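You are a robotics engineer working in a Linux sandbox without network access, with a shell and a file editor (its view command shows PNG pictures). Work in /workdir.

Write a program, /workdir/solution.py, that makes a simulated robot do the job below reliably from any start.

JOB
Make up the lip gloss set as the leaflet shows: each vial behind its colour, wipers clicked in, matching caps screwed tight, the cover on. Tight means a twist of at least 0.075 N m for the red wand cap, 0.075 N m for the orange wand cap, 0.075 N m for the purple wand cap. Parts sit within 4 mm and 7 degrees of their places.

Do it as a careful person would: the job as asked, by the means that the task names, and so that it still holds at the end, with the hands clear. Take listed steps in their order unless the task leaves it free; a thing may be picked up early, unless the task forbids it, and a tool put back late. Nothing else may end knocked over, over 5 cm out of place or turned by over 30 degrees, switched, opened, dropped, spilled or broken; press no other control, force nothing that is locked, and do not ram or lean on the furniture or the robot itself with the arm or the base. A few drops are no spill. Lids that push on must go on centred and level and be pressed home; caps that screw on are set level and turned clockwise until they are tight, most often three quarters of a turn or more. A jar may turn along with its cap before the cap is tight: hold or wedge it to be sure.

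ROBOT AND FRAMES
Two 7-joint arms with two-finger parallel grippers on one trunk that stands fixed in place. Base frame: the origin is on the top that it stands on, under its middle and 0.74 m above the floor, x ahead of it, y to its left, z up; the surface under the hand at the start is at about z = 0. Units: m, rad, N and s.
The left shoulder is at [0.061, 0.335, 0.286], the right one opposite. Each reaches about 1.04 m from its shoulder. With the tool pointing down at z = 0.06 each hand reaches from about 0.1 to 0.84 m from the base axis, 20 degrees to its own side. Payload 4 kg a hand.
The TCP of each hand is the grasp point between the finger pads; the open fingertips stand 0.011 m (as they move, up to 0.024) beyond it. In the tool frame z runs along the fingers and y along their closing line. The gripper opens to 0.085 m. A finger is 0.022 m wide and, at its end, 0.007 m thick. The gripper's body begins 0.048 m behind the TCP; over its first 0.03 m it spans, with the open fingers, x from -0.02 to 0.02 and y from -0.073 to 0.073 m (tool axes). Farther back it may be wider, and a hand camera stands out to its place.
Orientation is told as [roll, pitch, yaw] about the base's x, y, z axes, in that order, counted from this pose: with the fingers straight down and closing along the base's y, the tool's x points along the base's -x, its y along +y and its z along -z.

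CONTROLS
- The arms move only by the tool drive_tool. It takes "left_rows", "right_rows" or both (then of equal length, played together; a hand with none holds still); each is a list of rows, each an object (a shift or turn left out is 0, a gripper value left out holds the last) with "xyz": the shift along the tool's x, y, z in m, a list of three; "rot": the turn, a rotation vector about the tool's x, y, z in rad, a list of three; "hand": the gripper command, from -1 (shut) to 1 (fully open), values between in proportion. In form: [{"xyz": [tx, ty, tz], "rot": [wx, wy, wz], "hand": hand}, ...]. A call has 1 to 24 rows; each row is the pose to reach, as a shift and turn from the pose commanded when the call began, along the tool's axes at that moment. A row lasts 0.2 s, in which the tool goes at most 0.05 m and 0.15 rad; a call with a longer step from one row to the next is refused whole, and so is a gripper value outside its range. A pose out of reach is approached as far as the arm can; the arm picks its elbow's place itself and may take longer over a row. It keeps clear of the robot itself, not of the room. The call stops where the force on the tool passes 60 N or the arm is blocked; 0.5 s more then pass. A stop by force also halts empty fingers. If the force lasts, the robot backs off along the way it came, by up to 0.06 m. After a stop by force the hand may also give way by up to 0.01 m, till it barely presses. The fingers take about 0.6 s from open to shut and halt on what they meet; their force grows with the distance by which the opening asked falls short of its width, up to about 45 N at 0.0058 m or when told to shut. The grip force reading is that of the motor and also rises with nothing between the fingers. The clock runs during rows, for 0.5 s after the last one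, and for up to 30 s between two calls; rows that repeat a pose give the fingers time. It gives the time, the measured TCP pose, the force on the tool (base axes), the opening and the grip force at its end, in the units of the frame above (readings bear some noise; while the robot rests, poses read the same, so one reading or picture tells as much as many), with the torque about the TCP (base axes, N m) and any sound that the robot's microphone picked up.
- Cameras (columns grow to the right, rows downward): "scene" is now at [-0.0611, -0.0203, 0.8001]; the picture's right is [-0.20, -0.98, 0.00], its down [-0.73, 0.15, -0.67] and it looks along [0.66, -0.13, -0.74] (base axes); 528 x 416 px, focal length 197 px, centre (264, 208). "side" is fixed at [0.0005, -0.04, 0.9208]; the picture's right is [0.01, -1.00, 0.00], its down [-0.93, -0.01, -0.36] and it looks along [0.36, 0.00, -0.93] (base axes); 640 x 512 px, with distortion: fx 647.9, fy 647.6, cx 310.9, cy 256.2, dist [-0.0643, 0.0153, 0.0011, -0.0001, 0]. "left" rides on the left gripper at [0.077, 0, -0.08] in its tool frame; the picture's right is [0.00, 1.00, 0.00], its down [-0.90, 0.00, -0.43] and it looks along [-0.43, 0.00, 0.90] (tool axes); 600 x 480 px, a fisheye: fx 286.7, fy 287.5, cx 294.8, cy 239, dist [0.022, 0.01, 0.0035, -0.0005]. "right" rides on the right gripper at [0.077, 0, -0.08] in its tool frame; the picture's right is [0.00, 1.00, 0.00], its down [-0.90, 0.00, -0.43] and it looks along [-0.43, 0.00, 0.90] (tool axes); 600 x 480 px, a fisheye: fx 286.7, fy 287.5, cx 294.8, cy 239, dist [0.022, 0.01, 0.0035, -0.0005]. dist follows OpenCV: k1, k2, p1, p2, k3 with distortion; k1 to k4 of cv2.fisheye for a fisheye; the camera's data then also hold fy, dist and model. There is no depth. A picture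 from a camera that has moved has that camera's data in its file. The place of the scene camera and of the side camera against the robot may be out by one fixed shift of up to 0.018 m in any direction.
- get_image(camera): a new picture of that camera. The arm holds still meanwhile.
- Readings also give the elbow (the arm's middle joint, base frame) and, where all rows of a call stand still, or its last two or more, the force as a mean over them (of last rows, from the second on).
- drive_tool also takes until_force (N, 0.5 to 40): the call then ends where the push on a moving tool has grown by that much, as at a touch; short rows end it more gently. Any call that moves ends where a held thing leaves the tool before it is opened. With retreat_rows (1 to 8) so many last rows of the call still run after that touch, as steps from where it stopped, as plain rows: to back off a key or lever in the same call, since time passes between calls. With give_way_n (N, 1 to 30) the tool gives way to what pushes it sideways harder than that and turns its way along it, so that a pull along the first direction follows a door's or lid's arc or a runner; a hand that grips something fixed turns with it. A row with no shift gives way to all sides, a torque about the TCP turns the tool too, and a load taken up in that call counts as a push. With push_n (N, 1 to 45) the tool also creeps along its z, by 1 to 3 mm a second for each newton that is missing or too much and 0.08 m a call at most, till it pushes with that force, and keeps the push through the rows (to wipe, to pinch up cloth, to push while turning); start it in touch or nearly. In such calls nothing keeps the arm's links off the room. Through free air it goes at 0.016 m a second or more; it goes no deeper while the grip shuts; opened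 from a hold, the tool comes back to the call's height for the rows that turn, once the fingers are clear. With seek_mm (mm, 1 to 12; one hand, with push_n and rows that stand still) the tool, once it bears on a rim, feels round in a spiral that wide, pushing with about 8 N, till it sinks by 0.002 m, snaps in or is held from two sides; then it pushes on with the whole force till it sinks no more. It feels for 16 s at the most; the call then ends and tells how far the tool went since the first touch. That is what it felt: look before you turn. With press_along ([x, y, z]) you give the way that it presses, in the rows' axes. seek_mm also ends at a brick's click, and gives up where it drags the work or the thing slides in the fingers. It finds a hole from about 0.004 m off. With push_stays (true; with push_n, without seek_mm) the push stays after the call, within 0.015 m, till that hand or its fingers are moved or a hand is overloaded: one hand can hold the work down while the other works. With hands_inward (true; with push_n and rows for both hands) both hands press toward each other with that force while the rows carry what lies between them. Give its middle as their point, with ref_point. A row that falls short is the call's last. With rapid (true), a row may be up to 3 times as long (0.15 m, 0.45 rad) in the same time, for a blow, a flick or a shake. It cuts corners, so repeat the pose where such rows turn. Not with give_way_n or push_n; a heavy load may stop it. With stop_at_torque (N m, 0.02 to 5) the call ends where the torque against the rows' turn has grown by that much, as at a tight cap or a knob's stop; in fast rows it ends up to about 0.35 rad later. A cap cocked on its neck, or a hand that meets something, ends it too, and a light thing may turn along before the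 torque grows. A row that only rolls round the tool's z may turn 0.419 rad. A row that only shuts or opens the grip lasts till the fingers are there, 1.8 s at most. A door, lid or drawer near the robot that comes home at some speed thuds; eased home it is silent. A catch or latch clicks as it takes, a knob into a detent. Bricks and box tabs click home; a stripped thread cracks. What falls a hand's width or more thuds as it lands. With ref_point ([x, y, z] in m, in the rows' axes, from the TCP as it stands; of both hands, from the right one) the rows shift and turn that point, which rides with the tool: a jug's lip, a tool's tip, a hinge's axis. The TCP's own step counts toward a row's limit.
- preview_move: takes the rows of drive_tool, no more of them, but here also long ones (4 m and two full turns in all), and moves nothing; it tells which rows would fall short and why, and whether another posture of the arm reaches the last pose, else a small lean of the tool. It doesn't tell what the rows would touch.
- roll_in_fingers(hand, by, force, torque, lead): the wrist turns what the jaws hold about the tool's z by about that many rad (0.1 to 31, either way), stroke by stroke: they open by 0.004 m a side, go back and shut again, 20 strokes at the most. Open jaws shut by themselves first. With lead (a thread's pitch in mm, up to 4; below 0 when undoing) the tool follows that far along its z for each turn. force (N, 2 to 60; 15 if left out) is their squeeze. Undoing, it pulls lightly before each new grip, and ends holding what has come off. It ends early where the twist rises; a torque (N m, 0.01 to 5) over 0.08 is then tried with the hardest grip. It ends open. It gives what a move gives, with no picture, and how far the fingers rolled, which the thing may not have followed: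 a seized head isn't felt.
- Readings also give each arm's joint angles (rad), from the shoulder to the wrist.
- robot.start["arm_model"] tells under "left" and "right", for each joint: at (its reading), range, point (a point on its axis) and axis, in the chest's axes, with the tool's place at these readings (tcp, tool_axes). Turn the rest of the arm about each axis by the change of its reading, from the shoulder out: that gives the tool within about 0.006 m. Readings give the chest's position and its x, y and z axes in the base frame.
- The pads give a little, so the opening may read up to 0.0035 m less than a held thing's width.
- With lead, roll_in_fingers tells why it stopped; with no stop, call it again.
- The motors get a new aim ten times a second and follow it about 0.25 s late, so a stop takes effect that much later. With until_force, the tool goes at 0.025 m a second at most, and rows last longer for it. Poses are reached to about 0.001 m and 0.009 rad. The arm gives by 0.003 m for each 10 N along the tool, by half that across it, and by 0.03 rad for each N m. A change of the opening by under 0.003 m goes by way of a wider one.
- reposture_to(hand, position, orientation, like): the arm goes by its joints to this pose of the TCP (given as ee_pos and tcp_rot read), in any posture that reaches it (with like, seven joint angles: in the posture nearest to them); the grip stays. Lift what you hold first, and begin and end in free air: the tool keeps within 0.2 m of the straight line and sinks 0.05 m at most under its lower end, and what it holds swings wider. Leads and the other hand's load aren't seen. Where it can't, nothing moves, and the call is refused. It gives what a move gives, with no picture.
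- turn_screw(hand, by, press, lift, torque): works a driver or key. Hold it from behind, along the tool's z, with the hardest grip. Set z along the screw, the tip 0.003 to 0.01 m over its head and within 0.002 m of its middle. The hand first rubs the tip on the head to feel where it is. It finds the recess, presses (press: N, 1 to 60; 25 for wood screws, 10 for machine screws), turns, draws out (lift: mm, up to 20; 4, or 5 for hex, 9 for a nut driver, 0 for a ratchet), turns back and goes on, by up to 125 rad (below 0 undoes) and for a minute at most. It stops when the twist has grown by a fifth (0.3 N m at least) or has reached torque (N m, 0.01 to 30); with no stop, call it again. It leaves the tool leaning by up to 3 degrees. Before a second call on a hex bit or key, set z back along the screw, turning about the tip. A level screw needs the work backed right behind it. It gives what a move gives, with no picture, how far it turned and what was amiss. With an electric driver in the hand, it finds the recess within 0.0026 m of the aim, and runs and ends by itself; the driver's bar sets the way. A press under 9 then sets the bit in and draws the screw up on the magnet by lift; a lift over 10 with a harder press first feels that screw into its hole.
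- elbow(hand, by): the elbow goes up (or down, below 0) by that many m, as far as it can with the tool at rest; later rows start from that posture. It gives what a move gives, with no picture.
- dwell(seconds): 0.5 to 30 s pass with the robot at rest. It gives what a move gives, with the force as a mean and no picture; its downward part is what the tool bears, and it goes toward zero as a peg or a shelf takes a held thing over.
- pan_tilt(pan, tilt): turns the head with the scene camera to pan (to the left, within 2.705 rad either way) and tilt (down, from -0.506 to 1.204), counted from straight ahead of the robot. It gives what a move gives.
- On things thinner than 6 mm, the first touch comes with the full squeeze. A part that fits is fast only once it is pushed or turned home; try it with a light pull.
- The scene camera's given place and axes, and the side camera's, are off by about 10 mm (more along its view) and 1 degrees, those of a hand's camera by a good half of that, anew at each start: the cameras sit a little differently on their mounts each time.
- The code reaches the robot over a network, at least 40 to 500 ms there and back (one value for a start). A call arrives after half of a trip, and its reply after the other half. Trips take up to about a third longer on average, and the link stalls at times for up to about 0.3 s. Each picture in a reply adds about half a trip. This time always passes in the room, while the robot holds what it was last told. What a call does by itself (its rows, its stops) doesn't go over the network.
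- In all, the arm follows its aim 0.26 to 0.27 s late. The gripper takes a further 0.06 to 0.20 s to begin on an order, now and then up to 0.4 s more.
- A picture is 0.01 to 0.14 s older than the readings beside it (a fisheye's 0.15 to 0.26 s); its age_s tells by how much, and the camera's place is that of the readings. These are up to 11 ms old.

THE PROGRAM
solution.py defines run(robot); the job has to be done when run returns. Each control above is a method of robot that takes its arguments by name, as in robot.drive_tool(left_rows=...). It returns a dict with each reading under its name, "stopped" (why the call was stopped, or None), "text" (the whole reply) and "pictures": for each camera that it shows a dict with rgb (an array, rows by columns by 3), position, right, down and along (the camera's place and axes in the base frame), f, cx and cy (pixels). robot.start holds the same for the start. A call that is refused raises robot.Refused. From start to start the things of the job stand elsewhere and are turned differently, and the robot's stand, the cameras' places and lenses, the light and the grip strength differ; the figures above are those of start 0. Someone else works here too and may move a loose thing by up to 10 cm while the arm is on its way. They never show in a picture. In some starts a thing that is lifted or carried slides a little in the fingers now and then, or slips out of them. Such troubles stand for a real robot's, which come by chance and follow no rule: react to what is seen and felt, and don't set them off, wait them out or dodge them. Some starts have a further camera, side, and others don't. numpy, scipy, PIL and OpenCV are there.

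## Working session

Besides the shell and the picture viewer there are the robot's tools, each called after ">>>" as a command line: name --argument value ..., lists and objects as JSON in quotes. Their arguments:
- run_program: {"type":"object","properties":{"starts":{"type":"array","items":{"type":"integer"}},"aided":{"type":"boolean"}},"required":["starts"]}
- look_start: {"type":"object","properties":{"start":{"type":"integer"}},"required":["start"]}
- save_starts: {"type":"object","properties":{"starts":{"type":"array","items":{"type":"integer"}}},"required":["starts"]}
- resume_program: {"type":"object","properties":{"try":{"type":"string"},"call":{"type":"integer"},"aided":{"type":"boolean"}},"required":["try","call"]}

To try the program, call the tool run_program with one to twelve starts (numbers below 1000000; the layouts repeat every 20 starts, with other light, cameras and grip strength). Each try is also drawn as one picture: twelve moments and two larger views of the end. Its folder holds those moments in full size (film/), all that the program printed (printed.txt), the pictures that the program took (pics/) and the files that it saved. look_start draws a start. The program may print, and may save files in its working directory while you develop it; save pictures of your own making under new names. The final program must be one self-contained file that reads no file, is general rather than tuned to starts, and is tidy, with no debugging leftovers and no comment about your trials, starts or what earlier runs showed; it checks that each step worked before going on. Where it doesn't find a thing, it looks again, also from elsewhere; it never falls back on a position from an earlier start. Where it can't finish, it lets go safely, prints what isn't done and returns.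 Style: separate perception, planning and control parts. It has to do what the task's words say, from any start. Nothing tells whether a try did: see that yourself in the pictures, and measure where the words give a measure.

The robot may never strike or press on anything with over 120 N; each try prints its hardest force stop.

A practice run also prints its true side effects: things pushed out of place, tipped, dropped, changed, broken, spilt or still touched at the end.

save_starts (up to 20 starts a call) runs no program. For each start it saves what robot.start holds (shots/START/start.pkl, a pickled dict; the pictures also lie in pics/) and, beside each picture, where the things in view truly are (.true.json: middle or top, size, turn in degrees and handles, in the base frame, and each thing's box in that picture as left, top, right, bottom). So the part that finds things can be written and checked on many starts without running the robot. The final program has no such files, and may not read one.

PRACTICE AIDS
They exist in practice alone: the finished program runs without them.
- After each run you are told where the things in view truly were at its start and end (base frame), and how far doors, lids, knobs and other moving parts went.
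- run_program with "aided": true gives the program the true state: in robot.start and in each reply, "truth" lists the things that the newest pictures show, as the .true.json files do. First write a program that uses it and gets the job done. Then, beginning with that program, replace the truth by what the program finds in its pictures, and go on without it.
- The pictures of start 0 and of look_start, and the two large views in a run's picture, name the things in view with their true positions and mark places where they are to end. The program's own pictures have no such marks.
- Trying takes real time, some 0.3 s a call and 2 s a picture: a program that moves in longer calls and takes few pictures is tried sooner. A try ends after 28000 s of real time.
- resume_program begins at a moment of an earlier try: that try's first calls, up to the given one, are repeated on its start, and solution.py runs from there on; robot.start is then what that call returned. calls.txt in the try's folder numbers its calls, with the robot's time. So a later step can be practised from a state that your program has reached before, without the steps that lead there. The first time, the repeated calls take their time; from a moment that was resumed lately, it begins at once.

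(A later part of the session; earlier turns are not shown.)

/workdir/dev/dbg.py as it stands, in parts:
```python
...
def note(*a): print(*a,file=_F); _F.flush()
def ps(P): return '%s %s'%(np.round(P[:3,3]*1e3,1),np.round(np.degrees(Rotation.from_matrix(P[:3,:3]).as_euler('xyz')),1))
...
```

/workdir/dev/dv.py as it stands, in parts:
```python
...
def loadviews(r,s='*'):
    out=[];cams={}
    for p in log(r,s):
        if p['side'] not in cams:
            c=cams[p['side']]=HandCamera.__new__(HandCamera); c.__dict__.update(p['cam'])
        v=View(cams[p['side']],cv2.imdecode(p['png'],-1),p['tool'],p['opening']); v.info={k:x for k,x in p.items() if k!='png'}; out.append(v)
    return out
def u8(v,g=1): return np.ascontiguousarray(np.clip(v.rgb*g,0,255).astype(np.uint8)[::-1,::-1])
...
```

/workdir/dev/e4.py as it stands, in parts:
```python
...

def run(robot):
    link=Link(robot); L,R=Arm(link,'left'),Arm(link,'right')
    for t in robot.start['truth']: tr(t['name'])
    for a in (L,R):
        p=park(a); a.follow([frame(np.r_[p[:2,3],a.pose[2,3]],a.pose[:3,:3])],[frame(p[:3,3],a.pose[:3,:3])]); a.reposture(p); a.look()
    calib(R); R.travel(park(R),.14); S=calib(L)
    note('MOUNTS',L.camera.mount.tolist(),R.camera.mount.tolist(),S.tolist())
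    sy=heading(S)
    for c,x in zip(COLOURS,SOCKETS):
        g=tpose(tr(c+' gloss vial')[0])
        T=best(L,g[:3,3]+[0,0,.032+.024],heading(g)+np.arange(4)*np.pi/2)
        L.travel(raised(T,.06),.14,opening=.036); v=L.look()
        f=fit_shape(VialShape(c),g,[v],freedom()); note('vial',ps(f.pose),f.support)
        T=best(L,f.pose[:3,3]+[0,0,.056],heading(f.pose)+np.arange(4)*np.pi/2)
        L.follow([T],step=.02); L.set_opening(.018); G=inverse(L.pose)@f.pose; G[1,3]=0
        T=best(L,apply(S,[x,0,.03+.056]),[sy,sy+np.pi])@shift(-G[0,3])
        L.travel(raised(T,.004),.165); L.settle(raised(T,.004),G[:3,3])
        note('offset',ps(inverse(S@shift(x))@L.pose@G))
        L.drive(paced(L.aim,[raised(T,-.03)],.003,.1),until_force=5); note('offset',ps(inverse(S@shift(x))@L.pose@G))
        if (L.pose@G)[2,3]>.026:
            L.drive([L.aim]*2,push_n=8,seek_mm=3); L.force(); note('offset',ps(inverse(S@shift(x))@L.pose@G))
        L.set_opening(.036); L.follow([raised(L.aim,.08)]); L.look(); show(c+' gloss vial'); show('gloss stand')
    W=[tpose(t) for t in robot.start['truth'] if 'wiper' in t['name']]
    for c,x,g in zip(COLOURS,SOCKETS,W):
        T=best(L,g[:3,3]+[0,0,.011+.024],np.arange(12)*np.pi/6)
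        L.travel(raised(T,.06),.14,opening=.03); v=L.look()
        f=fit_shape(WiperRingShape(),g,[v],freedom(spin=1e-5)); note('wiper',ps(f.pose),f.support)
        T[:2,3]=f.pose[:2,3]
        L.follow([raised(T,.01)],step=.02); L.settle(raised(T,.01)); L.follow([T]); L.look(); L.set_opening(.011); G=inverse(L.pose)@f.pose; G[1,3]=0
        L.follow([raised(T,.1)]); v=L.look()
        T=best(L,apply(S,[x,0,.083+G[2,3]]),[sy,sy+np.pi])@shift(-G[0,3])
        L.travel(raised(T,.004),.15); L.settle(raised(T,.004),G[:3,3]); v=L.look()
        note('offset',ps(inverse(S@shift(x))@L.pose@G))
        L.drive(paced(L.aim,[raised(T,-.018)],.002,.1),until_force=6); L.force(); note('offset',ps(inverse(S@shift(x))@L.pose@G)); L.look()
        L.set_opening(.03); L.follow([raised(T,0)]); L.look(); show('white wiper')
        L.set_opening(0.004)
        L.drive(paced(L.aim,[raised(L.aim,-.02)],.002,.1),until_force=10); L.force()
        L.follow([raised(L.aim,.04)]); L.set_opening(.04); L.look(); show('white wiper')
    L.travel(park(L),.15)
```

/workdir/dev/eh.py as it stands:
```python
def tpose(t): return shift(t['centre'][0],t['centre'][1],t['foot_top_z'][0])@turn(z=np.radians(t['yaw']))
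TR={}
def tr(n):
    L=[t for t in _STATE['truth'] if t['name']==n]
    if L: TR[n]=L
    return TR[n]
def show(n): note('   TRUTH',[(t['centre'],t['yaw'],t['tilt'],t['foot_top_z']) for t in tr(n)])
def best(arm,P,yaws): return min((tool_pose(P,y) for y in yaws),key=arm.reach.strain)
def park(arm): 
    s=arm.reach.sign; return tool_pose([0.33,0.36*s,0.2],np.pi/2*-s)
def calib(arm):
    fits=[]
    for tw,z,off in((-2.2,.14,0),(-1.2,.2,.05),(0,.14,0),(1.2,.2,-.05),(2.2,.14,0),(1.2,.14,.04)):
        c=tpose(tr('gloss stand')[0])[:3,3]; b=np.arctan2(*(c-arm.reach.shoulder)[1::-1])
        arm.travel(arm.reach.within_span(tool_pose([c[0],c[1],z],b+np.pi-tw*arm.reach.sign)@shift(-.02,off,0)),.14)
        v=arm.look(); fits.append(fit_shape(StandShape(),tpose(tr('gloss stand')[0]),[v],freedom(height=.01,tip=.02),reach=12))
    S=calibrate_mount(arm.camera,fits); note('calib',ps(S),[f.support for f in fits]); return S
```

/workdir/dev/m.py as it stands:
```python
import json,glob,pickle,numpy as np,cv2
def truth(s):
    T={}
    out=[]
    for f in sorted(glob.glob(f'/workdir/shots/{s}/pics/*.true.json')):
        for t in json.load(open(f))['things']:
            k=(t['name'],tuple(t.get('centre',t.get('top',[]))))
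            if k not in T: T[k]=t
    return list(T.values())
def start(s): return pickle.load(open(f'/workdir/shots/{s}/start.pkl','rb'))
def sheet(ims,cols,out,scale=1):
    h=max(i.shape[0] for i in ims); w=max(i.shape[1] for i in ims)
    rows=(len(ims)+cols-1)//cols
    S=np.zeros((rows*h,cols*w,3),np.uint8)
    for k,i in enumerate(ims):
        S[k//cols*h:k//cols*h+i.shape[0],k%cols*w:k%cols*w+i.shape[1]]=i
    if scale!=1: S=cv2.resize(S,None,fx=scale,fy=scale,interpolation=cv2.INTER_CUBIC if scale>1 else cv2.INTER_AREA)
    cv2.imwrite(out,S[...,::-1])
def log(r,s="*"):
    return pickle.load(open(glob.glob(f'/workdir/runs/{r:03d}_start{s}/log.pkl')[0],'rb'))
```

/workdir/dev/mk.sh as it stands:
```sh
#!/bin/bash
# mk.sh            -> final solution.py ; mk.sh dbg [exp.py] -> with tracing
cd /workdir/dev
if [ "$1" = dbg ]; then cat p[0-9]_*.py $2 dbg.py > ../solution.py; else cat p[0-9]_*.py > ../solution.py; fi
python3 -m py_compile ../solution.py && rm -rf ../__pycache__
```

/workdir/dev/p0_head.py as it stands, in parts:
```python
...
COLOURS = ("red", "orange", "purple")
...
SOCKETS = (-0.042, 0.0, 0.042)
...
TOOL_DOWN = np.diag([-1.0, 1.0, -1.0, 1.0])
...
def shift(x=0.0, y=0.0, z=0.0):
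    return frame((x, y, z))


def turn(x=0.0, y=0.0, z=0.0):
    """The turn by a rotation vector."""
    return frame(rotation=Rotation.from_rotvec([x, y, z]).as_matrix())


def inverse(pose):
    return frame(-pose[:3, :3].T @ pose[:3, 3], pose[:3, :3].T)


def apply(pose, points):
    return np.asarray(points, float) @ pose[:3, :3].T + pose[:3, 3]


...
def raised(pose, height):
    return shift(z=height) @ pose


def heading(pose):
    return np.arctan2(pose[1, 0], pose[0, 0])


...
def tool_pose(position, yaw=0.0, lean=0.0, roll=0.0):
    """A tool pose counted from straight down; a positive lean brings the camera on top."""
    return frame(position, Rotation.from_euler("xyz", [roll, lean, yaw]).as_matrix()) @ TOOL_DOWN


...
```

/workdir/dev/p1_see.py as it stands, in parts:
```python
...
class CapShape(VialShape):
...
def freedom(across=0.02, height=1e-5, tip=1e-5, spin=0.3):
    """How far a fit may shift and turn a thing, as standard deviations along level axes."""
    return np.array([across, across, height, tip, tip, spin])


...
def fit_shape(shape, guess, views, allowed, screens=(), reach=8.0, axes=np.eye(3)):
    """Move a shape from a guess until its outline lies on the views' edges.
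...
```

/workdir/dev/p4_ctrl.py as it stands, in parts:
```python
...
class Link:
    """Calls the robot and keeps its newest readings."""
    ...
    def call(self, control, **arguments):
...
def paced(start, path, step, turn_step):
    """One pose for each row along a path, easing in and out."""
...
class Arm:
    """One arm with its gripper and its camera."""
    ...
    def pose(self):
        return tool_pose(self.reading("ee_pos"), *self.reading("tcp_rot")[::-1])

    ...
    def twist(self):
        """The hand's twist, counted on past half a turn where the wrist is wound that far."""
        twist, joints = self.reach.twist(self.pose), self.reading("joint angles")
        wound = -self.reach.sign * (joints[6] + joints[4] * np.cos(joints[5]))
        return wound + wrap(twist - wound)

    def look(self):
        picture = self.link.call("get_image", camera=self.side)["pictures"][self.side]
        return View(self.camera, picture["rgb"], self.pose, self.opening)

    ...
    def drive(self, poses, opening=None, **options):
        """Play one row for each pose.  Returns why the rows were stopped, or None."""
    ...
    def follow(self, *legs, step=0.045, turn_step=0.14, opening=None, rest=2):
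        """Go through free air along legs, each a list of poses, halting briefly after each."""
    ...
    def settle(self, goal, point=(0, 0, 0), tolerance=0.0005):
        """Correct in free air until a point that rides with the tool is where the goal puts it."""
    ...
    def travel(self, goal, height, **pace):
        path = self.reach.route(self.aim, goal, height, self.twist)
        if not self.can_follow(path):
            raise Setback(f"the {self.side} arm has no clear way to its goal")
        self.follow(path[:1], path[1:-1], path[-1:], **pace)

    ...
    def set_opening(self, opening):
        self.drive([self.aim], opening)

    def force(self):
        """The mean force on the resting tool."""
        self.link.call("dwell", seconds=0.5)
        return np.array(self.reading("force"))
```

```bash
cd /workdir/dev; cat > trf.sh <<'E'
#!/bin/bash
sed -E 's/ q \[[^]]*\]//; s/ +/ /g; s/\[ /[/g; s/, /,/g; s/; the commanded pose now.*//' /workdir/runs/$(printf %03d $1)_*$2*/trace.txt
E
chmod +x trf.sh; ./trf.sh 6 5 | grep MOUNTS; ./trf.sh 6 5 | sed -n '/^MOUNTS/,$p' | tail -n +2 | grep -v -E 'PIC|travel' | sed -E 's/ T \[[^]]*\]//' | cut -c1-200
```

```text
MOUNTS [[-0.0008462782034787486,-0.901846574317052,-0.4320555985122744,0.07655262399645531],[0.9999813478470203,-0.003376611679249908,0.005089445119410426,-0.003763528765610853],[-0.0060487826261367865,-0.4320432326586829,0.90183261048965,-0.06964630207189389],[0.0,0.0,0.0,1.0]] [[0.003740393970523722,-0.9007273981628784,-0.43436869552452384,0.07598901491805886],[0.9999867501796883,0.0018327833535613086,0.004810443871888636,-0.0017299173914413655],[-0.0035367948782693273,-0.43438093317261306,0.9007223190185077,-0.07860863906497335],[0.0,0.0,0.0,1.0]] [[-0.8658656032306147,-0.5002766805899356,-1.084925069676235e-08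,0.29603531747525313],[0.5002766805899354,-0.8658656032306145,1.4040742688657205e-08,0.17252260896868876],[-1.6418249144451118e-08,6.729769012455702e-09,1.0,2.3421050201503706e-08],[0.0,0.0,0.0,1.0]]
vial [379.8 375.9 9. ] [0. -0. -75.1] 0.9655172413793104
#49 t=127 follow L [380.1 376.2 65. ] [0.004,0.0,-2.882] F [0.0,1.2,-0.2] w 35.4 0.1 | 
#50 t=128 set_opening L [380.2 376.2 65. ] [0.004,0.0,-2.882] F [-0.2,0.1,-0.6] w 22.1 15.8 | 
offset [0.2 0.1 34.8] [0.2 0.2 90.2]
#53 t=137 {'until_force': 5} L [332.3 151.4 68.4] [0.0,0.004,2.621] F [-0.9,0.6,0.3] w 22.1 15.0 | stopped in row 11 (left hand): the force on the tool changed by as much as was asked
offset [0.2 0.1 12.4] [0.2 0.2 90.2]
#54 t=139 set_opening L [333.5 151. 68.4] [0.002,0.004,2.62] F [0.2,0.4,-0.1] w 36.0 0.1 | 
#55 t=141 follow L [333. 151.7 147.2] [0.002,0.004,2.62] F [0.3,0.1,-0.3] w 36.0 0.2 | 
 TRUTH [([0.333,0.151,0.048],-120.0,0,[0.013,0.083])]
 TRUTH [([0.296,0.172,0.015],150.0,0,[0.0,0.03])]
vial [393.9 322.8 9. ] [0. 0. -75.8] 1.0
#60 t=150 follow L [395. 322.9 63.9] [-0.004,-0.004,-2.892] F [0.9,0.0,-0.2] w 36.0 0.0 | 
#61 t=151 set_opening L [395.1 322.9 63.9] [-0.004,-0.004,-2.892] F [0.5,-0.4,-0.4] w 22.2 15.8 | 
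#64 t=158 settle L [296.6 172. 90.6] [0.004,-0.004,2.613] F [-0.1,0.4,-1.6] w 22.2 15.0 | 
#65 t=160 settle L [297.9 172.2 90.6] [0.004,-0.004,2.613] F [0.1,-0.2,0.2] w 22.2 16.4 | 
#66 t=161 settle L [297.9 172.2 90.7] [0.004,-0.004,2.613] F [-0.5,-0.3,0.4] w 22.2 16.0 | 
offset [-0.6 -0.4 35.8] [0. -0.5 89.6]
#67 t=164 {'until_force': 5} L [296.9 172.2 67.5] [0.004,-0.004,2.613] F [-1.2,-0.7,0.7] w 22.2 15.7 | stopped in row 11 (left hand): the force on the tool changed by as much as was asked
offset [0.3 0.1 12.6] [0. -0.5 89.6]
#68 t=166 set_opening L [296.9 172.2 67.4] [0.004,-0.004,2.613] F [-1.0,0.9,0.3] w 36.6 0.0 | 
#69 t=168 follow L [296.5 171.8 147.8] [0.004,-0.004,2.613] F [0.7,-0.2,-0.6] w 36.6 0.2 | 
 TRUTH [([0.296,0.172,0.048],-120.0,0,[0.013,0.083])]
 TRUTH [([0.296,0.172,0.015],150.0,0,[0.0,0.03])]
vial [364.8 429. 9. ] [0. -0. -76.] 0.7321428571428571
#74 t=177 follow L [364.8 428.3 65.8] [0.0,-0.002,-2.895] F [0.0,-0.6,0.5] w 36.6 0.0 | 
#75 t=178 set_opening L [364.9 428.3 65.9] [0.0,-0.002,-2.895] F [-0.4,0.6,-0.5] w 21.9 15.8 | 
#78 t=186 settle L [259.9 193.3 90.2] [-0.003,0.004,2.62] F [0.6,-0.6,1.7] w 21.9 15.6 | 
#79 t=187 settle L [258.1 193.8 90. ] [-0.003,0.0,2.62] F [-0.2,-0.2,0.3] w 21.9 16.1 | 
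#80 t=188 settle L [258.6 193.8 90.1] [-0.003,-0.005,2.62] F [-1.7,1.5,2.5] w 21.9 15.7 | 
offset [1.2 0.1 33.2] [-0.2 0.2 90. ]
#81 t=191 {'until_force': 5} L [258.6 194.4 72.7] [-0.002,-0.007,2.618] F [-3.2,0.9,2.7] w 21.9 16.3 | stopped in row 9 (left hand): the force on the tool changed by as much as was asked
offset [1.6 -0.3 15.8] [-0.3 0.1 89.9]
#82 t=193 set_opening L [258.5 194.3 72.7] [-0.004,-0.005,2.618] F [0.3,0.6,0.2] w 36.3 0.0 | 
#83 t=196 follow L [258.8 194. 153.1] [0.0,0.003,2.618] F [-0.3,0.2,-0.3] w 36.3 0.1 | 
 TRUTH [([0.26,0.194,0.048],-120.0,0,[0.013,0.083])]
 TRUTH [([0.296,0.172,0.015],150.0,0,[0.0,0.03])]
wiper [282.5 400.5 9. ] [0. -0. 32.] 1.0
#89 t=210 follow L [282.8 400.5 55.9] [-0.005,-0.007,0.0] F [0.6,0.3,-0.3] w 30.3 0.0 | 
#90 t=211 settle L [282.6 400.7 53.8] [-0.005,-0.009,0.0] F [-0.2,0.4,-0.1] w 30.3 0.0 | 
#91 t=212 settle L [282.7 400.5 53.7] [0.002,0.003,0.0] F [-0.1,0.1,0.7] w 30.3 0.0 | 
#92 t=214 follow L [282.5 400.6 44. ] [0.002,0.003,0.0] F [-0.4,-0.3,0.4] w 30.3 0.1 | 
#94 t=216 set_opening L [282.5 400.6 44. ] [0.002,0.003,0.0] F [-0.5,-0.6,-0.7] w 14.2 9.8 | 
#95 t=220 follow L [282.3 398.8 143.8] [0.002,0.002,0.002] F [-0.7,-0.3,-0.5] w 14.2 9.1 | 
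offset [-0.2 0. 86.3] [-0.1 -0.1 32. ]
#101 t=234 {'until_force': 6} L [333. 151. 105.9] [0.002,0.0,2.618] F [-0.2,1.5,0.6] w 14.5 13.2 | heard: snap / stopped in row 12 (left hand): the force on the tool changed by as much as was asked
#102 t=236 force {'seconds': 0.5} L [333. 151. 105.9] [0.002,0.0,2.618] F [0.2,0.5,0.6] w 14.5 12.5 | 
offset [-0.7 0.2 70.9] [-0.1 -0.1 32. ]
#104 t=238 set_opening L [332.1 150.8 105.8] [0.002,0.0,2.618] F [0.0,0.2,0.7] w 30.4 0.0 | 
#105 t=240 follow L [331.6 150.6 117.7] [0.002,0.0,2.618] F [0.5,0.3,-0.2] w 30.4 0.0 | 
 TRUTH [([0.332,0.151,0.078],-171.0,0,[0.071,0.086]),([0.31,0.358,0.017],-75.0,0,[0.009,0.024]),([0.324,0.305,0.017],-75.0,0,[0.009,0.024])]
#107 t=242 set_opening L [331.5 150.6 117.7] [0.002,0.0,2.618] F [-0.3,-0.5,-0.6] w 3.1 0.0 | 
#108 t=245 {'until_force': 10} L [333.3 151.1 109.9] [0.002,0.0,2.618] F [0.5,0.4,2.8] w 2.1 0.0 | stopped in row 9 (left hand): the force on the tool changed by as much as was asked
#109 t=246 force {'seconds': 0.5} L [332.1 150.8 109.8] [0.002,0.0,2.618] F [0.9,0.4,1.0] w 3.2 0.3 | 
#110 t=248 follow L [332.5 150.7 149. ] [0.002,0.0,2.618] F [-0.6,1.3,0.1] w 3.2 0.1 | 
#111 t=250 set_opening L [332.4 150.8 148.9] [0.002,0.0,2.618] F [0.1,0.4,0.0] w 40.2 0.0 | 
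 TRUTH [([0.332,0.151,0.078],-170.0,0,[0.071,0.086]),([0.31,0.358,0.017],-75.0,0,[0.009,0.024]),([0.324,0.305,0.017],-75.0,0,[0.009,0.024])]
wiper [310.1 358.1 9. ] [0. 0. -75.] 1.0
#117 t=264 follow L [309.4 358.8 56.4] [0.004,0.002,-0.002] F [1.1,0.4,0.1] w 29.9 0.0 | 
#118 t=265 settle L [310.2 357.2 53.7] [0.004,0.002,-0.002] F [0.1,0.6,0.3] w 29.9 0.2 | 
#119 t=267 settle L [309.8 358.3 53.8] [0.004,0.002,0.0] F [0.5,-0.4,-1.1] w 29.9 0.1 | 
#120 t=268 follow L [309.4 358. 43.9] [0.004,0.002,0.0] F [0.7,0.2,-0.2] w 29.9 0.0 | 
#122 t=271 set_opening L [309.6 358. 44. ] [0.004,0.002,0.0] F [0.2,0.3,0.3] w 14.1 9.5 | 
#123 t=274 follow L [309.5 358.4 143.8] [0.004,0.002,-0.002] F [0.9,-0.9,-0.6] w 14.1 9.1 | 
#128 t=286 settle L [297. 171.1 122.2] [-0.003,0.0,2.623] F [0.8,-1.0,0.4] w 14.1 8.8 | 
#129 t=287 settle L [296.4 172.6 121.9] [-0.003,0.0,2.623] F [0.4,-0.2,0.1] w 14.1 9.2 | 
offset [0.3 -0.4 86.9] [0. -0.4 -74.7]
#131 t=292 {'until_force': 6} L [297. 172.4 105.7] [-0.003,0.0,2.623] F [-0.3,-0.5,0.8] w 13.7 9.2 | heard: snap / stopped in row 13 (left hand): the force on the tool changed by as much as was asked
#132 t=293 force {'seconds': 0.5} L [296.7 173.1 106.1] [-0.002,0.002,2.623] F [-0.1,-1.9,1.0] w 13.7 8.9 | 
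offset [0.2 -0.9 71.1] [-0.1 -0.3 -74.7]
#134 t=295 set_opening L [296.7 173.1 106. ] [-0.002,0.002,2.623] F [0.3,-0.1,-0.2] w 30.0 0.1 | 
#135 t=297 follow L [296.2 173.5 118.5] [-0.002,0.002,2.614] F [-0.1,0.7,1.6] w 30.0 0.2 | 
 TRUTH [([0.332,0.151,0.078],-170.0,0,[0.071,0.086]),([0.296,0.172,0.078],78.0,0,[0.071,0.086]),([0.324,0.305,0.017],-75.0,0,[0.009,0.024])]
#137 t=299 set_opening L [296.2 173.5 118.5] [-0.002,0.002,2.614] F [0.4,0.5,0.5] w 4.8 0.0 | 
#138 t=302 {'until_force': 10} L [295.9 172.8 110.1] [-0.002,0.0,2.613] F [-0.9,0.3,-0.8] w 3.9 0.1 | stopped in row 8 (left hand): the force on the tool changed by as much as was asked
#139 t=303 force {'seconds': 0.5} L [296. 172.8 110.1] [-0.002,0.0,2.613] F [-0.7,-0.3,0.2] w 3.9 0.1 | 
#140 t=305 follow L [296.6 172.3 150.2] [-0.002,0.0,2.613] F [-0.6,-0.2,-0.1] w 3.9 0.0 | 
#141 t=307 set_opening L [296.5 172.4 150.1] [-0.002,0.0,2.613] F [-0.1,-0.5,0.5] w 40.2 0.0 | 
 TRUTH [([0.332,0.151,0.078],-170.0,0,[0.071,0.086]),([0.296,0.172,0.078],77.0,0,[0.071,0.086]),([0.324,0.305,0.017],-75.0,0,[0.009,0.024])]
wiper [323.4 304.7 9. ] [-0. 0. -75.] 1.0
#146 t=315 follow L [323.3 305.7 54.1] [0.004,-0.004,3.141] F [-0.3,-0.6,-0.1] w 30.1 0.2 | 
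#147 t=316 settle L [323.7 304.9 53.3] [0.004,-0.004,3.141] F [0.3,0.1,0.4] w 30.1 0.1 | 
#148 t=318 follow L [322.6 304.6 44.1] [0.004,-0.004,3.141] F [0.2,0.3,-0.1] w 30.1 0.0 | 
#150 t=321 set_opening L [322.7 304.6 44.2] [0.004,-0.002,3.141] F [1.0,-0.5,0.4] w 13.9 9.5 | 
#151 t=323 follow L [323.4 305. 142.8] [0.004,-0.002,3.141] F [0.7,0.4,-0.3] w 13.9 9.3 | 
#155 t=330 settle L [259.1 194.3 121.2] [0.003,-0.002,2.618] F [-0.6,0.5,0.1] w 13.9 9.2 | 
offset [0.2 -0.3 86. ] [0. 0.1 105.1]
#157 t=334 {'until_force': 6} L [259.6 194.3 105.9] [0.005,-0.004,2.616] F [-0.4,-0.6,1.2] w 13.5 8.7 | heard: snap / stopped in row 12 (left hand): the force on the tool changed by as much as was ask
#158 t=335 force {'seconds': 0.5} L [259.8 194.3 105.9] [0.005,-0.002,2.616] F [-1.2,1.0,0.7] w 13.5 8.5 | 
offset [-0.5 -0.6 70.7] [-0. -0.1 104.9]
#160 t=337 set_opening L [259.3 195.4 105.8] [0.005,-0.002,2.616] F [-0.6,-0.1,-0.4] w 30.2 0.0 | 
#161 t=339 follow L [258.6 194.5 118. ] [-0.002,0.003,2.616] F [0.0,0.7,0.1] w 30.2 0.0 | 
 TRUTH [([0.332,0.151,0.078],-170.0,0,[0.071,0.086]),([0.296,0.172,0.078],77.0,0,[0.071,0.086]),([0.26,0.193,0.078],-104.0,0,[0.071,0.086])]
#163 t=341 set_opening L [258.5 194.5 118. ] [-0.002,0.003,2.616] F [-0.1,0.3,0.4] w 4.4 0.1 | 
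#164 t=344 {'until_force': 10} L [259.6 193.3 110.2] [0.0,0.005,2.618] F [-0.3,-0.1,1.8] w 0.0 6.6 | stopped in row 9 (left hand): the force on the tool changed by as much as was asked
#165 t=346 force {'seconds': 0.5} L [259.4 193.8 110. ] [0.0,0.005,2.616] F [0.6,-1.1,1.2] w 4.0 0.1 | 
#166 t=348 follow L [258.7 193.9 149.5] [0.0,0.005,2.616] F [-0.1,0.2,-0.6] w 4.0 0.0 | 
#167 t=349 set_opening L [258.6 194. 149.4] [0.0,0.005,2.616] F [0.4,-0.5,0.5] w 39.9 0.2 | 
 TRUTH [([0.332,0.151,0.078],-170.0,0,[0.071,0.086]),([0.296,0.172,0.078],77.0,0,[0.071,0.086]),([0.26,0.193,0.078],-104.0,0,[0.071,0.086])]
```

```bash
cd /workdir/dev; python3 - <<'E'
import re
l=[x for x in open('../runs/006_start5/trace.txt') if x.startswith('MOUNTS')][0][7:].replace(']] [[',']], [[')
open('eh5.py','w').write(open('eh.py').read()+'\nML,MR,S0=map(np.array,('+l.strip()+'))\n'+'''
def setup(robot):
    link=Link(robot); L,R=Arm(link,'left'),Arm(link,'right')
    L.camera.mount,R.camera.mount=ML,MR
    for t in robot.start.get('truth',[]): tr(t['name'])
    return link,L,R
''')
open('e5.py','w').write(open('eh5.py').read()+'''
def run(robot):
    note(list(robot.start))
    if 'pictures' not in robot.start or not robot.start['pictures']:
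        robot.start['pictures']={}
        for c in ('left','right','scene'):
            r=robot.get_image(camera=c); robot.start['pictures'].update(r['pictures']); robot.start['truth']=_STATE['truth']=r['truth']
    link,L,R=setup(robot); S=S0; sy=heading(S)
    R.look()
    for c,x in zip(COLOURS,SOCKETS):
        g=raised(tpose(tr(c+' wand cap')[0]),.05)
        T=best(R,g[:3,3]+[0,0,.014+.024],np.arange(12)*np.pi/6)
        R.travel(raised(T,.05),.15,opening=.036); v=R.look()
        f=fit_shape(CapShape(c),g,[v],freedom(spin=1e-5)); note('cap',ps(f.pose),f.support)
        T[:2,3]=f.pose[:2,3]
        R.follow([T],step=.02); R.settle(T); R.look(); R.set_opening(.019); G=inverse(R.pose)@f.pose; G[1,3]=0
        R.follow([raised(T,.1)]); v=R.look()
        f=fit_shape(CapShape(c),R.pose@G,[v],np.array([.003,.003,.003,.02,.1,.0001]),axes=R.pose[:3,:3]); note('held',ps(G@TOOL_DOWN),ps(inverse(R.pose)@f.pose@TOOL_DOWN),f.support)
        if c=='red':
            P=np.array([.3,0,.21]); R.travel(tool_pose(P,-np.pi/2),.2); L.travel(tool_pose(P+[0,.1,-0.02],-np.pi/2,-.5),.18); L.look(); L.travel(park(L),.18)
        T=min((tool_pose(apply(S,[x,0,.086+.05+.038]),y) for y in(sy,sy+np.pi)),key=lambda T:-R.reach.twist(T))@shift(-G[0,3])
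        R.travel(raised(T,.005),.205); R.settle(raised(T,.005),[0,0,.088]); v=R.look()
        R.drive(paced(R.aim,[raised(T,-.07)],.004,.1),until_force=6); R.force(); note('offset',ps(inverse(S@shift(x))@R.pose@G)); R.look(); show(c+' wand cap')
        if c=='red':
            for i in range(12):
                st=R.drive([R.aim@turn(z=.1*k) for k in(1,2,3,4,4,4,4,4)],push_n=8,stop_at_torque=.12)
                if st: break
                if i%3==2: R.look(); show('gloss stand'); show(c+' wand cap')
            R.force(); R.set_opening(.034)
        else:
            link.call('roll_in_fingers',hand='right',by=15.,force=15.,torque=.1,lead=2.); R.aim=R.pose
        R.follow([raised(R.aim,.05)]); R.look(); show(c+' wand cap'); show('gloss stand'); note(tr(c+' wand cap'))
        S=tpose(tr('gloss stand')[0]); sy=heading(S)
''')
E
./mk.sh dbg e5.py; tail -2 ../runs/006_start5/calls.txt | cut -c1-200
```

```text
169 350.6 s preview_move
170 356.3 s drive_tool
```

>>> resume_program --try "006_start5" --call 170 --aided true

```text
start 5: the program ran to its end; ended at 635 s after 91 calls; force stops 0; side effects: none; picture: runs/007_start5/film.png
truly, at the start (base frame, m): gloss stand middle [0.296, 0.172, 0.015], turned 150.0 degrees; red gloss vial middle [0.381, 0.376, 0.044], turned -75.0 degrees; orange gloss vial middle [0.394, 0.323, 0.044], turned -75.0 degrees; purple gloss vial middle [0.367, 0.43, 0.044], turned -75.0 degrees; clear cover middle [0.449, -0.144, 0.058], turned -100.0 degrees; white wiper middle [0.283, 0.401, 0.017], turned 32.0 degrees; red wand cap middle [0.346, -0.182, 0.055], turned -100.0 degrees; white wiper middle [0.31, 0.358, 0.017], turned -75.0 degrees; orange wand cap middle [0.364, -0.074, 0.055],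 turned -100.0 degrees; white wiper middle [0.324, 0.305, 0.017], turned -75.0 degrees; purple wand cap middle [0.355, -0.128, 0.055], turned -100.0 degrees; gloss set leaflet middle [0.618, 0.12, 0.133], turned -90.0 degrees; wand board middle [0.399, -0.135, 0.032], turned -100.0 degrees; vial board middle [0.347, 0.368, 0.009], turned -75.0 degrees
truly, at the end (base frame, m): gloss stand middle [0.296, 0.173, 0.015], turned 150.0 degrees; red gloss vial middle [0.333, 0.152, 0.048], turned -120.0 degrees; orange gloss vial middle [0.296, 0.173, 0.048], turned -119.0 degrees; purple gloss vial middle [0.26, 0.193, 0.048], turned -119.0 degrees; clear cover middle [0.449, -0.144, 0.058], turned -100.0 degrees; white wiper middle [0.333, 0.152, 0.078], turned -170.0 degrees; red wand cap middle [0.333, 0.152, 0.067], turned 105.0 degrees; white wiper middle [0.296, 0.173, 0.078], turned 77.0 degrees; orange wand cap middle [0.296, 0.173, 0.063], turned 20.0 degrees; white wiper middle [0.26, 0.193, 0.078], turned -103.0 degrees; purple wand cap middle [0.26, 0.193, 0.063], turned 18.0 degrees; vial board middle [0.347, 0.368, 0.009], turned -75.0 degrees; gloss set leaflet middle [0.618, 0.12, 0.133], turned -90.0 degrees; wand board middle [0.399, -0.135, 0.032], turned -100.0 degrees
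```

```bash
cd /workdir/dev; ./trf.sh 7 5 | grep -v -E 'travel' | sed 's/ look PIC/ PIC/' | cut -c1-420
```

```text
['stopped','text','clock','left_ee_pos','left_tcp_rot','left_force','left_mean force','left_ft_torque','left_gripper_width','left_gripper_force','left_joint angles','left_elbow','right_ee_pos','right_tcp_rot','right_force','right_mean force','right_ft_torque','right_gripper_width','right_gripper_force','right_joint angles','right_elbow',"left joints allow a turn about the tool's z of",'chest position','chest axes','h
#1 PIC 0
#4 PIC 1
cap [346.1 -182. 64. ] [-0. -0. -100.] 0.75
#5 t=369 follow R [346. -181.7 102.2] [0.002,-0.003,-2.622] F [-0.6,0.4,0.4] T [0.01,-0.05,0.01] w 36.5 0.1 | 
#6 PIC 2
#7 t=372 set_opening R [346. -181.7 102.1] [0.002,-0.005,-2.622] F [0.3,-0.3,-1.1] T [0.0,-0.03,0.05] w 22.4 12.2 | 
#8 t=374 follow R [346.8 -182.8 203. ] [0.002,-0.003,-2.622] F [0.0,0.1,-1.1] T [-0.01,0.02,0.02] w 22.4 11.6 | 
#9 PIC 3
held [0.2 0. 38.1] [-0.1 0.3 -50.2] [-2.7 -0. 39. ] [2.3 -2.2 -50.2] 0.52
#14 PIC 4
#19 t=396 settle R [332.6 150.5 178.8] [0.003,0.004,-0.529] F [0.6,0.7,1.1] T [-0.01,0.03,0.02] w 22.4 12.2 | 
#20 t=397 settle R [332.4 150.6 179.6] [0.003,0.004,-0.529] F [-0.1,0.5,-0.5] T [0.02,-0.01,-0.02] w 22.4 11.8 | 
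#21 t=399 settle R [333.4 151.6 178.1] [0.003,0.004,-0.529] F [-0.2,0.0,-0.7] T [0.0,0.0,-0.01] w 22.4 12.0 | 
#22 PIC 5
#23 t=404 {'until_force': 6} R [332.9 152.5 116.6] [0.003,0.004,-0.529] F [0.4,-1.1,0.1] T [0.01,0.04,0.04] w 22.4 12.1 | stopped in row 19 (right hand): the force on the tool changed by as much as was asked
#24 t=406 force {'seconds': 0.5} R [333. 152.5 116.6] [0.003,0.004,-0.529] F [0.1,1.1,0.9] T [0.0,0.01,0.03] w 22.4 11.9 | 
offset [0.3 -1.3 78.5] [0.4 0.3 -130.1]
#25 PIC 6
 TRUTH [([0.333,0.152,0.069],20.0,1,[0.029,0.11])]
#26 t=409 {'push_n': 8,'stop_at_torque': 0.12} R [333. 152.8 116.1] [0.005,0.004,-0.922] F [-0.6,-1.1,10.0] T [-0.1,0.04,0.04] w 22.4 12.4 | 
#27 t=412 {'push_n': 8,'stop_at_torque': 0.12} R [332.9 152.8 116.1] [0.005,0.003,-1.323] F [-2.1,-1.1,8.6] T [-0.06,0.06,0.02] w 22.4 11.9 | 
#28 t=414 {'push_n': 8,'stop_at_torque': 0.12} R [333.1 152.8 115.8] [0.0,0.005,-1.728] F [-0.3,-0.8,8.6] T [-0.04,-0.02,0.04] w 22.4 12.4 | 
#29 PIC 7
 TRUTH [([0.296,0.173,0.015],150.0,0,[0.0,0.03])]
 TRUTH [([0.333,0.152,0.069],-49.0,1,[0.028,0.109])]
#30 t=417 {'push_n': 8,'stop_at_torque': 0.12} R [333.1 152.6 115.6] [0.002,0.007,-2.128] F [-0.7,-1.0,6.6] T [0.0,0.03,-0.01] w 22.4 12.0 | 
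#31 t=420 {'push_n': 8,'stop_at_torque': 0.12} R [333.3 152.3 115.1] [-0.004,0.007,-2.525] F [-1.2,-1.0,6.0] T [0.0,0.01,0.03] w 22.4 12.0 | 
#32 t=422 {'push_n': 8,'stop_at_torque': 0.12} R [333.2 152.7 114.8] [0.0,0.005,-2.925] F [-2.1,-0.8,9.3] T [-0.02,0.07,0.01] w 22.4 12.4 | 
#33 PIC 8
 TRUTH [([0.296,0.173,0.015],150.0,0,[0.0,0.03])]
 TRUTH [([0.333,0.152,0.068],-117.0,1,[0.027,0.109])]
#34 t=426 {'push_n': 8,'stop_at_torque': 0.12} R [333.3 152.5 114.8] [-0.003,0.002,2.958] F [-0.2,-2.6,7.7] T [-0.12,0.06,0.03] w 22.4 11.8 | 
#35 t=428 {'push_n': 8,'stop_at_torque': 0.12} R [333. 152.2 114.6] [-0.007,0.0,2.558] F [-0.8,-1.5,8.2] T [-0.09,0.04,0.01] w 22.4 12.1 | 
#36 t=431 {'push_n': 8,'stop_at_torque': 0.12} R [333.5 152.2 114.4] [0.0,-0.005,2.163] F [-0.6,-1.9,8.4] T [-0.1,0.04,0.0] w 22.4 12.9 | 
#37 PIC 9
 TRUTH [([0.296,0.173,0.015],150.0,0,[0.0,0.03])]
 TRUTH [([0.333,0.152,0.067],174.0,1,[0.027,0.108])]
#38 t=434 {'push_n': 8,'stop_at_torque': 0.12} R [333.5 152.6 114.2] [-0.002,-0.004,1.757] F [-1.3,-1.7,7.7] T [-0.08,0.07,0.02] w 22.4 11.7 | 
#39 t=437 {'push_n': 8,'stop_at_torque': 0.12} R [333.4 152.5 114. ] [0.0,-0.007,1.363] F [-0.6,-1.2,6.2] T [0.02,0.03,0.03] w 22.4 11.6 | 
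#40 t=439 {'push_n': 8,'stop_at_torque': 0.12} R [333.4 152.8 113.7] [0.0,-0.007,0.955] F [-1.4,-1.4,7.9] T [-0.12,-0.02,0.01] w 22.4 12.4 | 
#41 PIC 10
 TRUTH [([0.296,0.173,0.015],150.0,0,[0.0,0.03])]
 TRUTH [([0.333,0.153,0.067],104.0,1,[0.026,0.108])]
#42 t=442 force {'seconds': 0.5} R [333.5 152.7 113.7] [0.0,-0.007,0.955] F [-0.8,-1.3,7.6] T [-0.07,0.03,-0.01] w 22.4 12.9 | 
#43 t=444 set_opening R [333.7 152.5 113.9] [0.0,-0.004,0.955] F [0.3,-0.3,-0.2] T [-0.03,-0.02,-0.01] w 34.5 0.1 | 
#44 t=446 follow R [333.8 152. 158.6] [0.0,-0.004,0.955] F [-0.6,0.2,0.0] T [0.0,-0.02,0.01] w 34.5 0.1 | 
#45 PIC 11
 TRUTH [([0.333,0.152,0.067],105.0,0,[0.026,0.107])]
 TRUTH [([0.296,0.173,0.015],150.0,0,[0.0,0.03])]
[{'name': 'red wand cap','centre': [0.333,0.152,0.067],'size': [0.022,0.022,0.081],'yaw': 105.0,'tilt': 0,'foot_top_z': [0.026,0.107]}]
#49 PIC 12
cap [364. -73.7 64. ] [0. -0. -100.] 1.0
#50 t=458 follow R [364.4 -74.7 101.3] [0.005,-0.003,-2.612] F [-0.7,0.4,-0.4] T [0.01,0.01,0.03] w 36.4 0.2 | 
#51 t=460 settle R [364.2 -73.3 101.6] [0.005,-0.003,-2.612] F [0.1,-0.2,0.5] T [0.0,0.03,0.02] w 36.4 0.2 | 
#52 PIC 13
#53 t=462 set_opening R [364.6 -73.2 102.5] [0.005,-0.003,-2.612] F [-0.6,0.3,2.3] T [0.0,0.04,-0.04] w 22.3 12.0 | 
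#54 t=465 follow R [364.4 -74. 200.8] [0.002,-0.006,-2.612] F [0.3,0.6,-0.2] T [0.0,0.02,0.0] w 22.3 11.6 | 
#55 PIC 14
held [-0.6 0. 38.5] [0.1 0.3 -49.7] [1.1 -0.3 37.8] [-1.5 1.7 -49.7] 0.5384615384615384
#59 t=474 settle R [295.9 174. 179.8] [-0.005,0.002,-0.523] F [0.0,0.5,-0.2] T [0.0,-0.01,0.02] w 22.3 12.0 | 
#60 PIC 15
#61 t=480 {'until_force': 6} R [295.5 173.8 117.1] [-0.004,0.002,-0.523] F [1.0,-0.1,1.0] T [0.04,-0.07,0.0] w 22.3 11.9 | stopped in row 19 (right hand): the force on the tool changed by as much as was asked
#62 t=481 force {'seconds': 0.5} R [295.5 173.7 117.1] [-0.002,0.002,-0.524] F [-0.6,0.5,0.8] T [0.09,0.02,0.02] w 22.3 11.6 | 
offset [0.2 -0.3 78.6] [-0. 0.5 -130.4]
#63 PIC 16
 TRUTH [([0.296,0.173,0.069],20.0,1,[0.029,0.11])]
#64 t=538 {'hand': 'right','by': 15.0,'force': 15.0,'torque': 0.1,'lead': 2.0} R [295.8 172.9 111.6] [0.0,-0.014,-2.611] F [0.1,0.3,0.7] T [-0.02,-0.01,0.0] w 34.1 0.1 | fingers rolled: 12.287 / strokes: 6 / stopped: the twist at the wrist rose to the torque asked for
#65 t=541 follow R [296.6 173.2 162.6] [0.0,-0.014,-2.611] F [-0.4,0.2,-0.3] T [0.0,0.01,0.02] w 34.1 0.1 | 
#66 PIC 17
 TRUTH [([0.296,0.173,0.063],20.0,0,[0.023,0.104])]
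 TRUTH [([0.296,0.173,0.015],150.0,0,[0.0,0.03])]
[{'name': 'orange wand cap','centre': [0.296,0.173,0.063],'size': [0.022,0.022,0.081],'yaw': 20.0,'tilt': 0,'foot_top_z': [0.023,0.104]}]
#69 PIC 18
cap [354.9 -127.9 64. ] [0. -0. -100.] 0.625
#70 t=549 follow R [354.6 -127. 101.9] [0.0,-0.003,-2.618] F [0.3,0.6,0.2] T [0.0,0.01,-0.01] w 35.8 0.0 | 
#71 t=551 settle R [354.9 -128. 101.9] [0.0,-0.003,-2.618] F [0.4,-0.2,0.1] T [-0.01,0.0,-0.01] w 35.8 0.1 | 
#72 PIC 19
#73 t=553 set_opening R [354.9 -127.9 101.7] [0.0,-0.003,-2.618] F [-0.2,0.5,-0.1] T [0.02,-0.02,-0.01] w 22.3 12.6 | 
#74 t=556 follow R [356.6 -128.5 203. ] [0.0,0.0,-2.618] F [-0.4,0.7,-0.1] T [-0.01,-0.01,0.0] w 22.3 11.9 | 
#75 PIC 20
held [0.1 0. 37.7] [-0.1 0.1 -50. ] [-2. -0.1 38.4] [2.5 -2.2 -50.1] 0.2
#79 t=565 settle R [258.8 193.8 179.7] [0.002,-0.003,-0.524] F [-0.3,-0.4,-0.4] T [0.0,0.05,0.0] w 22.3 12.3 | 
#80 t=566 settle R [260. 193.7 178.3] [0.002,-0.003,-0.524] F [0.5,0.1,-0.4] T [0.03,0.0,-0.01] w 22.3 11.6 | 
#81 t=568 settle R [258.7 194.4 179.7] [0.002,-0.003,-0.524] F [-0.1,0.9,-0.5] T [-0.03,-0.01,0.01] w 22.3 12.2 | 
#82 PIC 21
#83 t=573 {'until_force': 6} R [259.5 194.1 116.3] [0.002,-0.003,-0.524] F [0.7,0.1,1.4] T [0.03,-0.03,-0.01] w 22.3 12.3 | stopped in row 19 (right hand): the force on the tool changed by as much as was asked
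#84 t=575 force {'seconds': 0.5} R [259.4 194.1 116.3] [0.002,-0.003,-0.524] F [0.1,0.5,-0.3] T [-0.02,0.02,-0.01] w 22.3 12.3 | 
offset [0.2 -0. 78.6] [0.1 -0.1 -130. ]
#85 PIC 22
 TRUTH [([0.259,0.194,0.069],18.0,0,[0.029,0.11])]
#86 t=632 {'hand': 'right','by': 15.0,'force': 15.0,'torque': 0.1,'lead': 2.0} R [259.4 193.2 112. ] [-0.012,0.0,-2.611] F [0.2,0.4,0.0] T [-0.02,0.0,-0.02] w 32.9 0.1 | fingers rolled: 12.113 / strokes: 6 / stopped: the twist at the wrist rose to the torque asked for
#87 t=634 follow R [259.5 193.6 162. ] [-0.012,0.0,-2.611] F [0.5,-0.8,-1.0] T [0.02,-0.02,-0.03] w 32.9 0.1 | 
#88 PIC 23
 TRUTH [([0.26,0.193,0.063],18.0,0,[0.023,0.104])]
 TRUTH [([0.296,0.173,0.015],150.0,0,[0.0,0.03])]
[{'name': 'purple wand cap','centre': [0.26,0.193,0.063],'size': [0.022,0.022,0.081],'yaw': 18.0,'tilt': 0,'foot_top_z': [0.023,0.104]}]
```

```bash
cd /workdir/dev; head -2 ../runs/007_start5/calls.txt; tail -2 ../runs/007_start5/calls.txt; cat > a5.py <<'E'
from dv import *
V=loadviews(7,5)
ims=[]
for i in (1,2,3,4,5,6,11,14,15,20,21,23): 
    im=u8(V[i],1.2)[:340,100:500].copy(); cv2.putText(im,str(i),(10,30),0,1,(0,255,0),2); ims.append(im)
sheet(ims,4,'/workdir/view/a.png',1.1)
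E
python3 a5.py
```

```text
1 5.7 s drive_tool
2 17.8 s reposture_to
260 634.2 s drive_tool
261 634.7 s get_image
```

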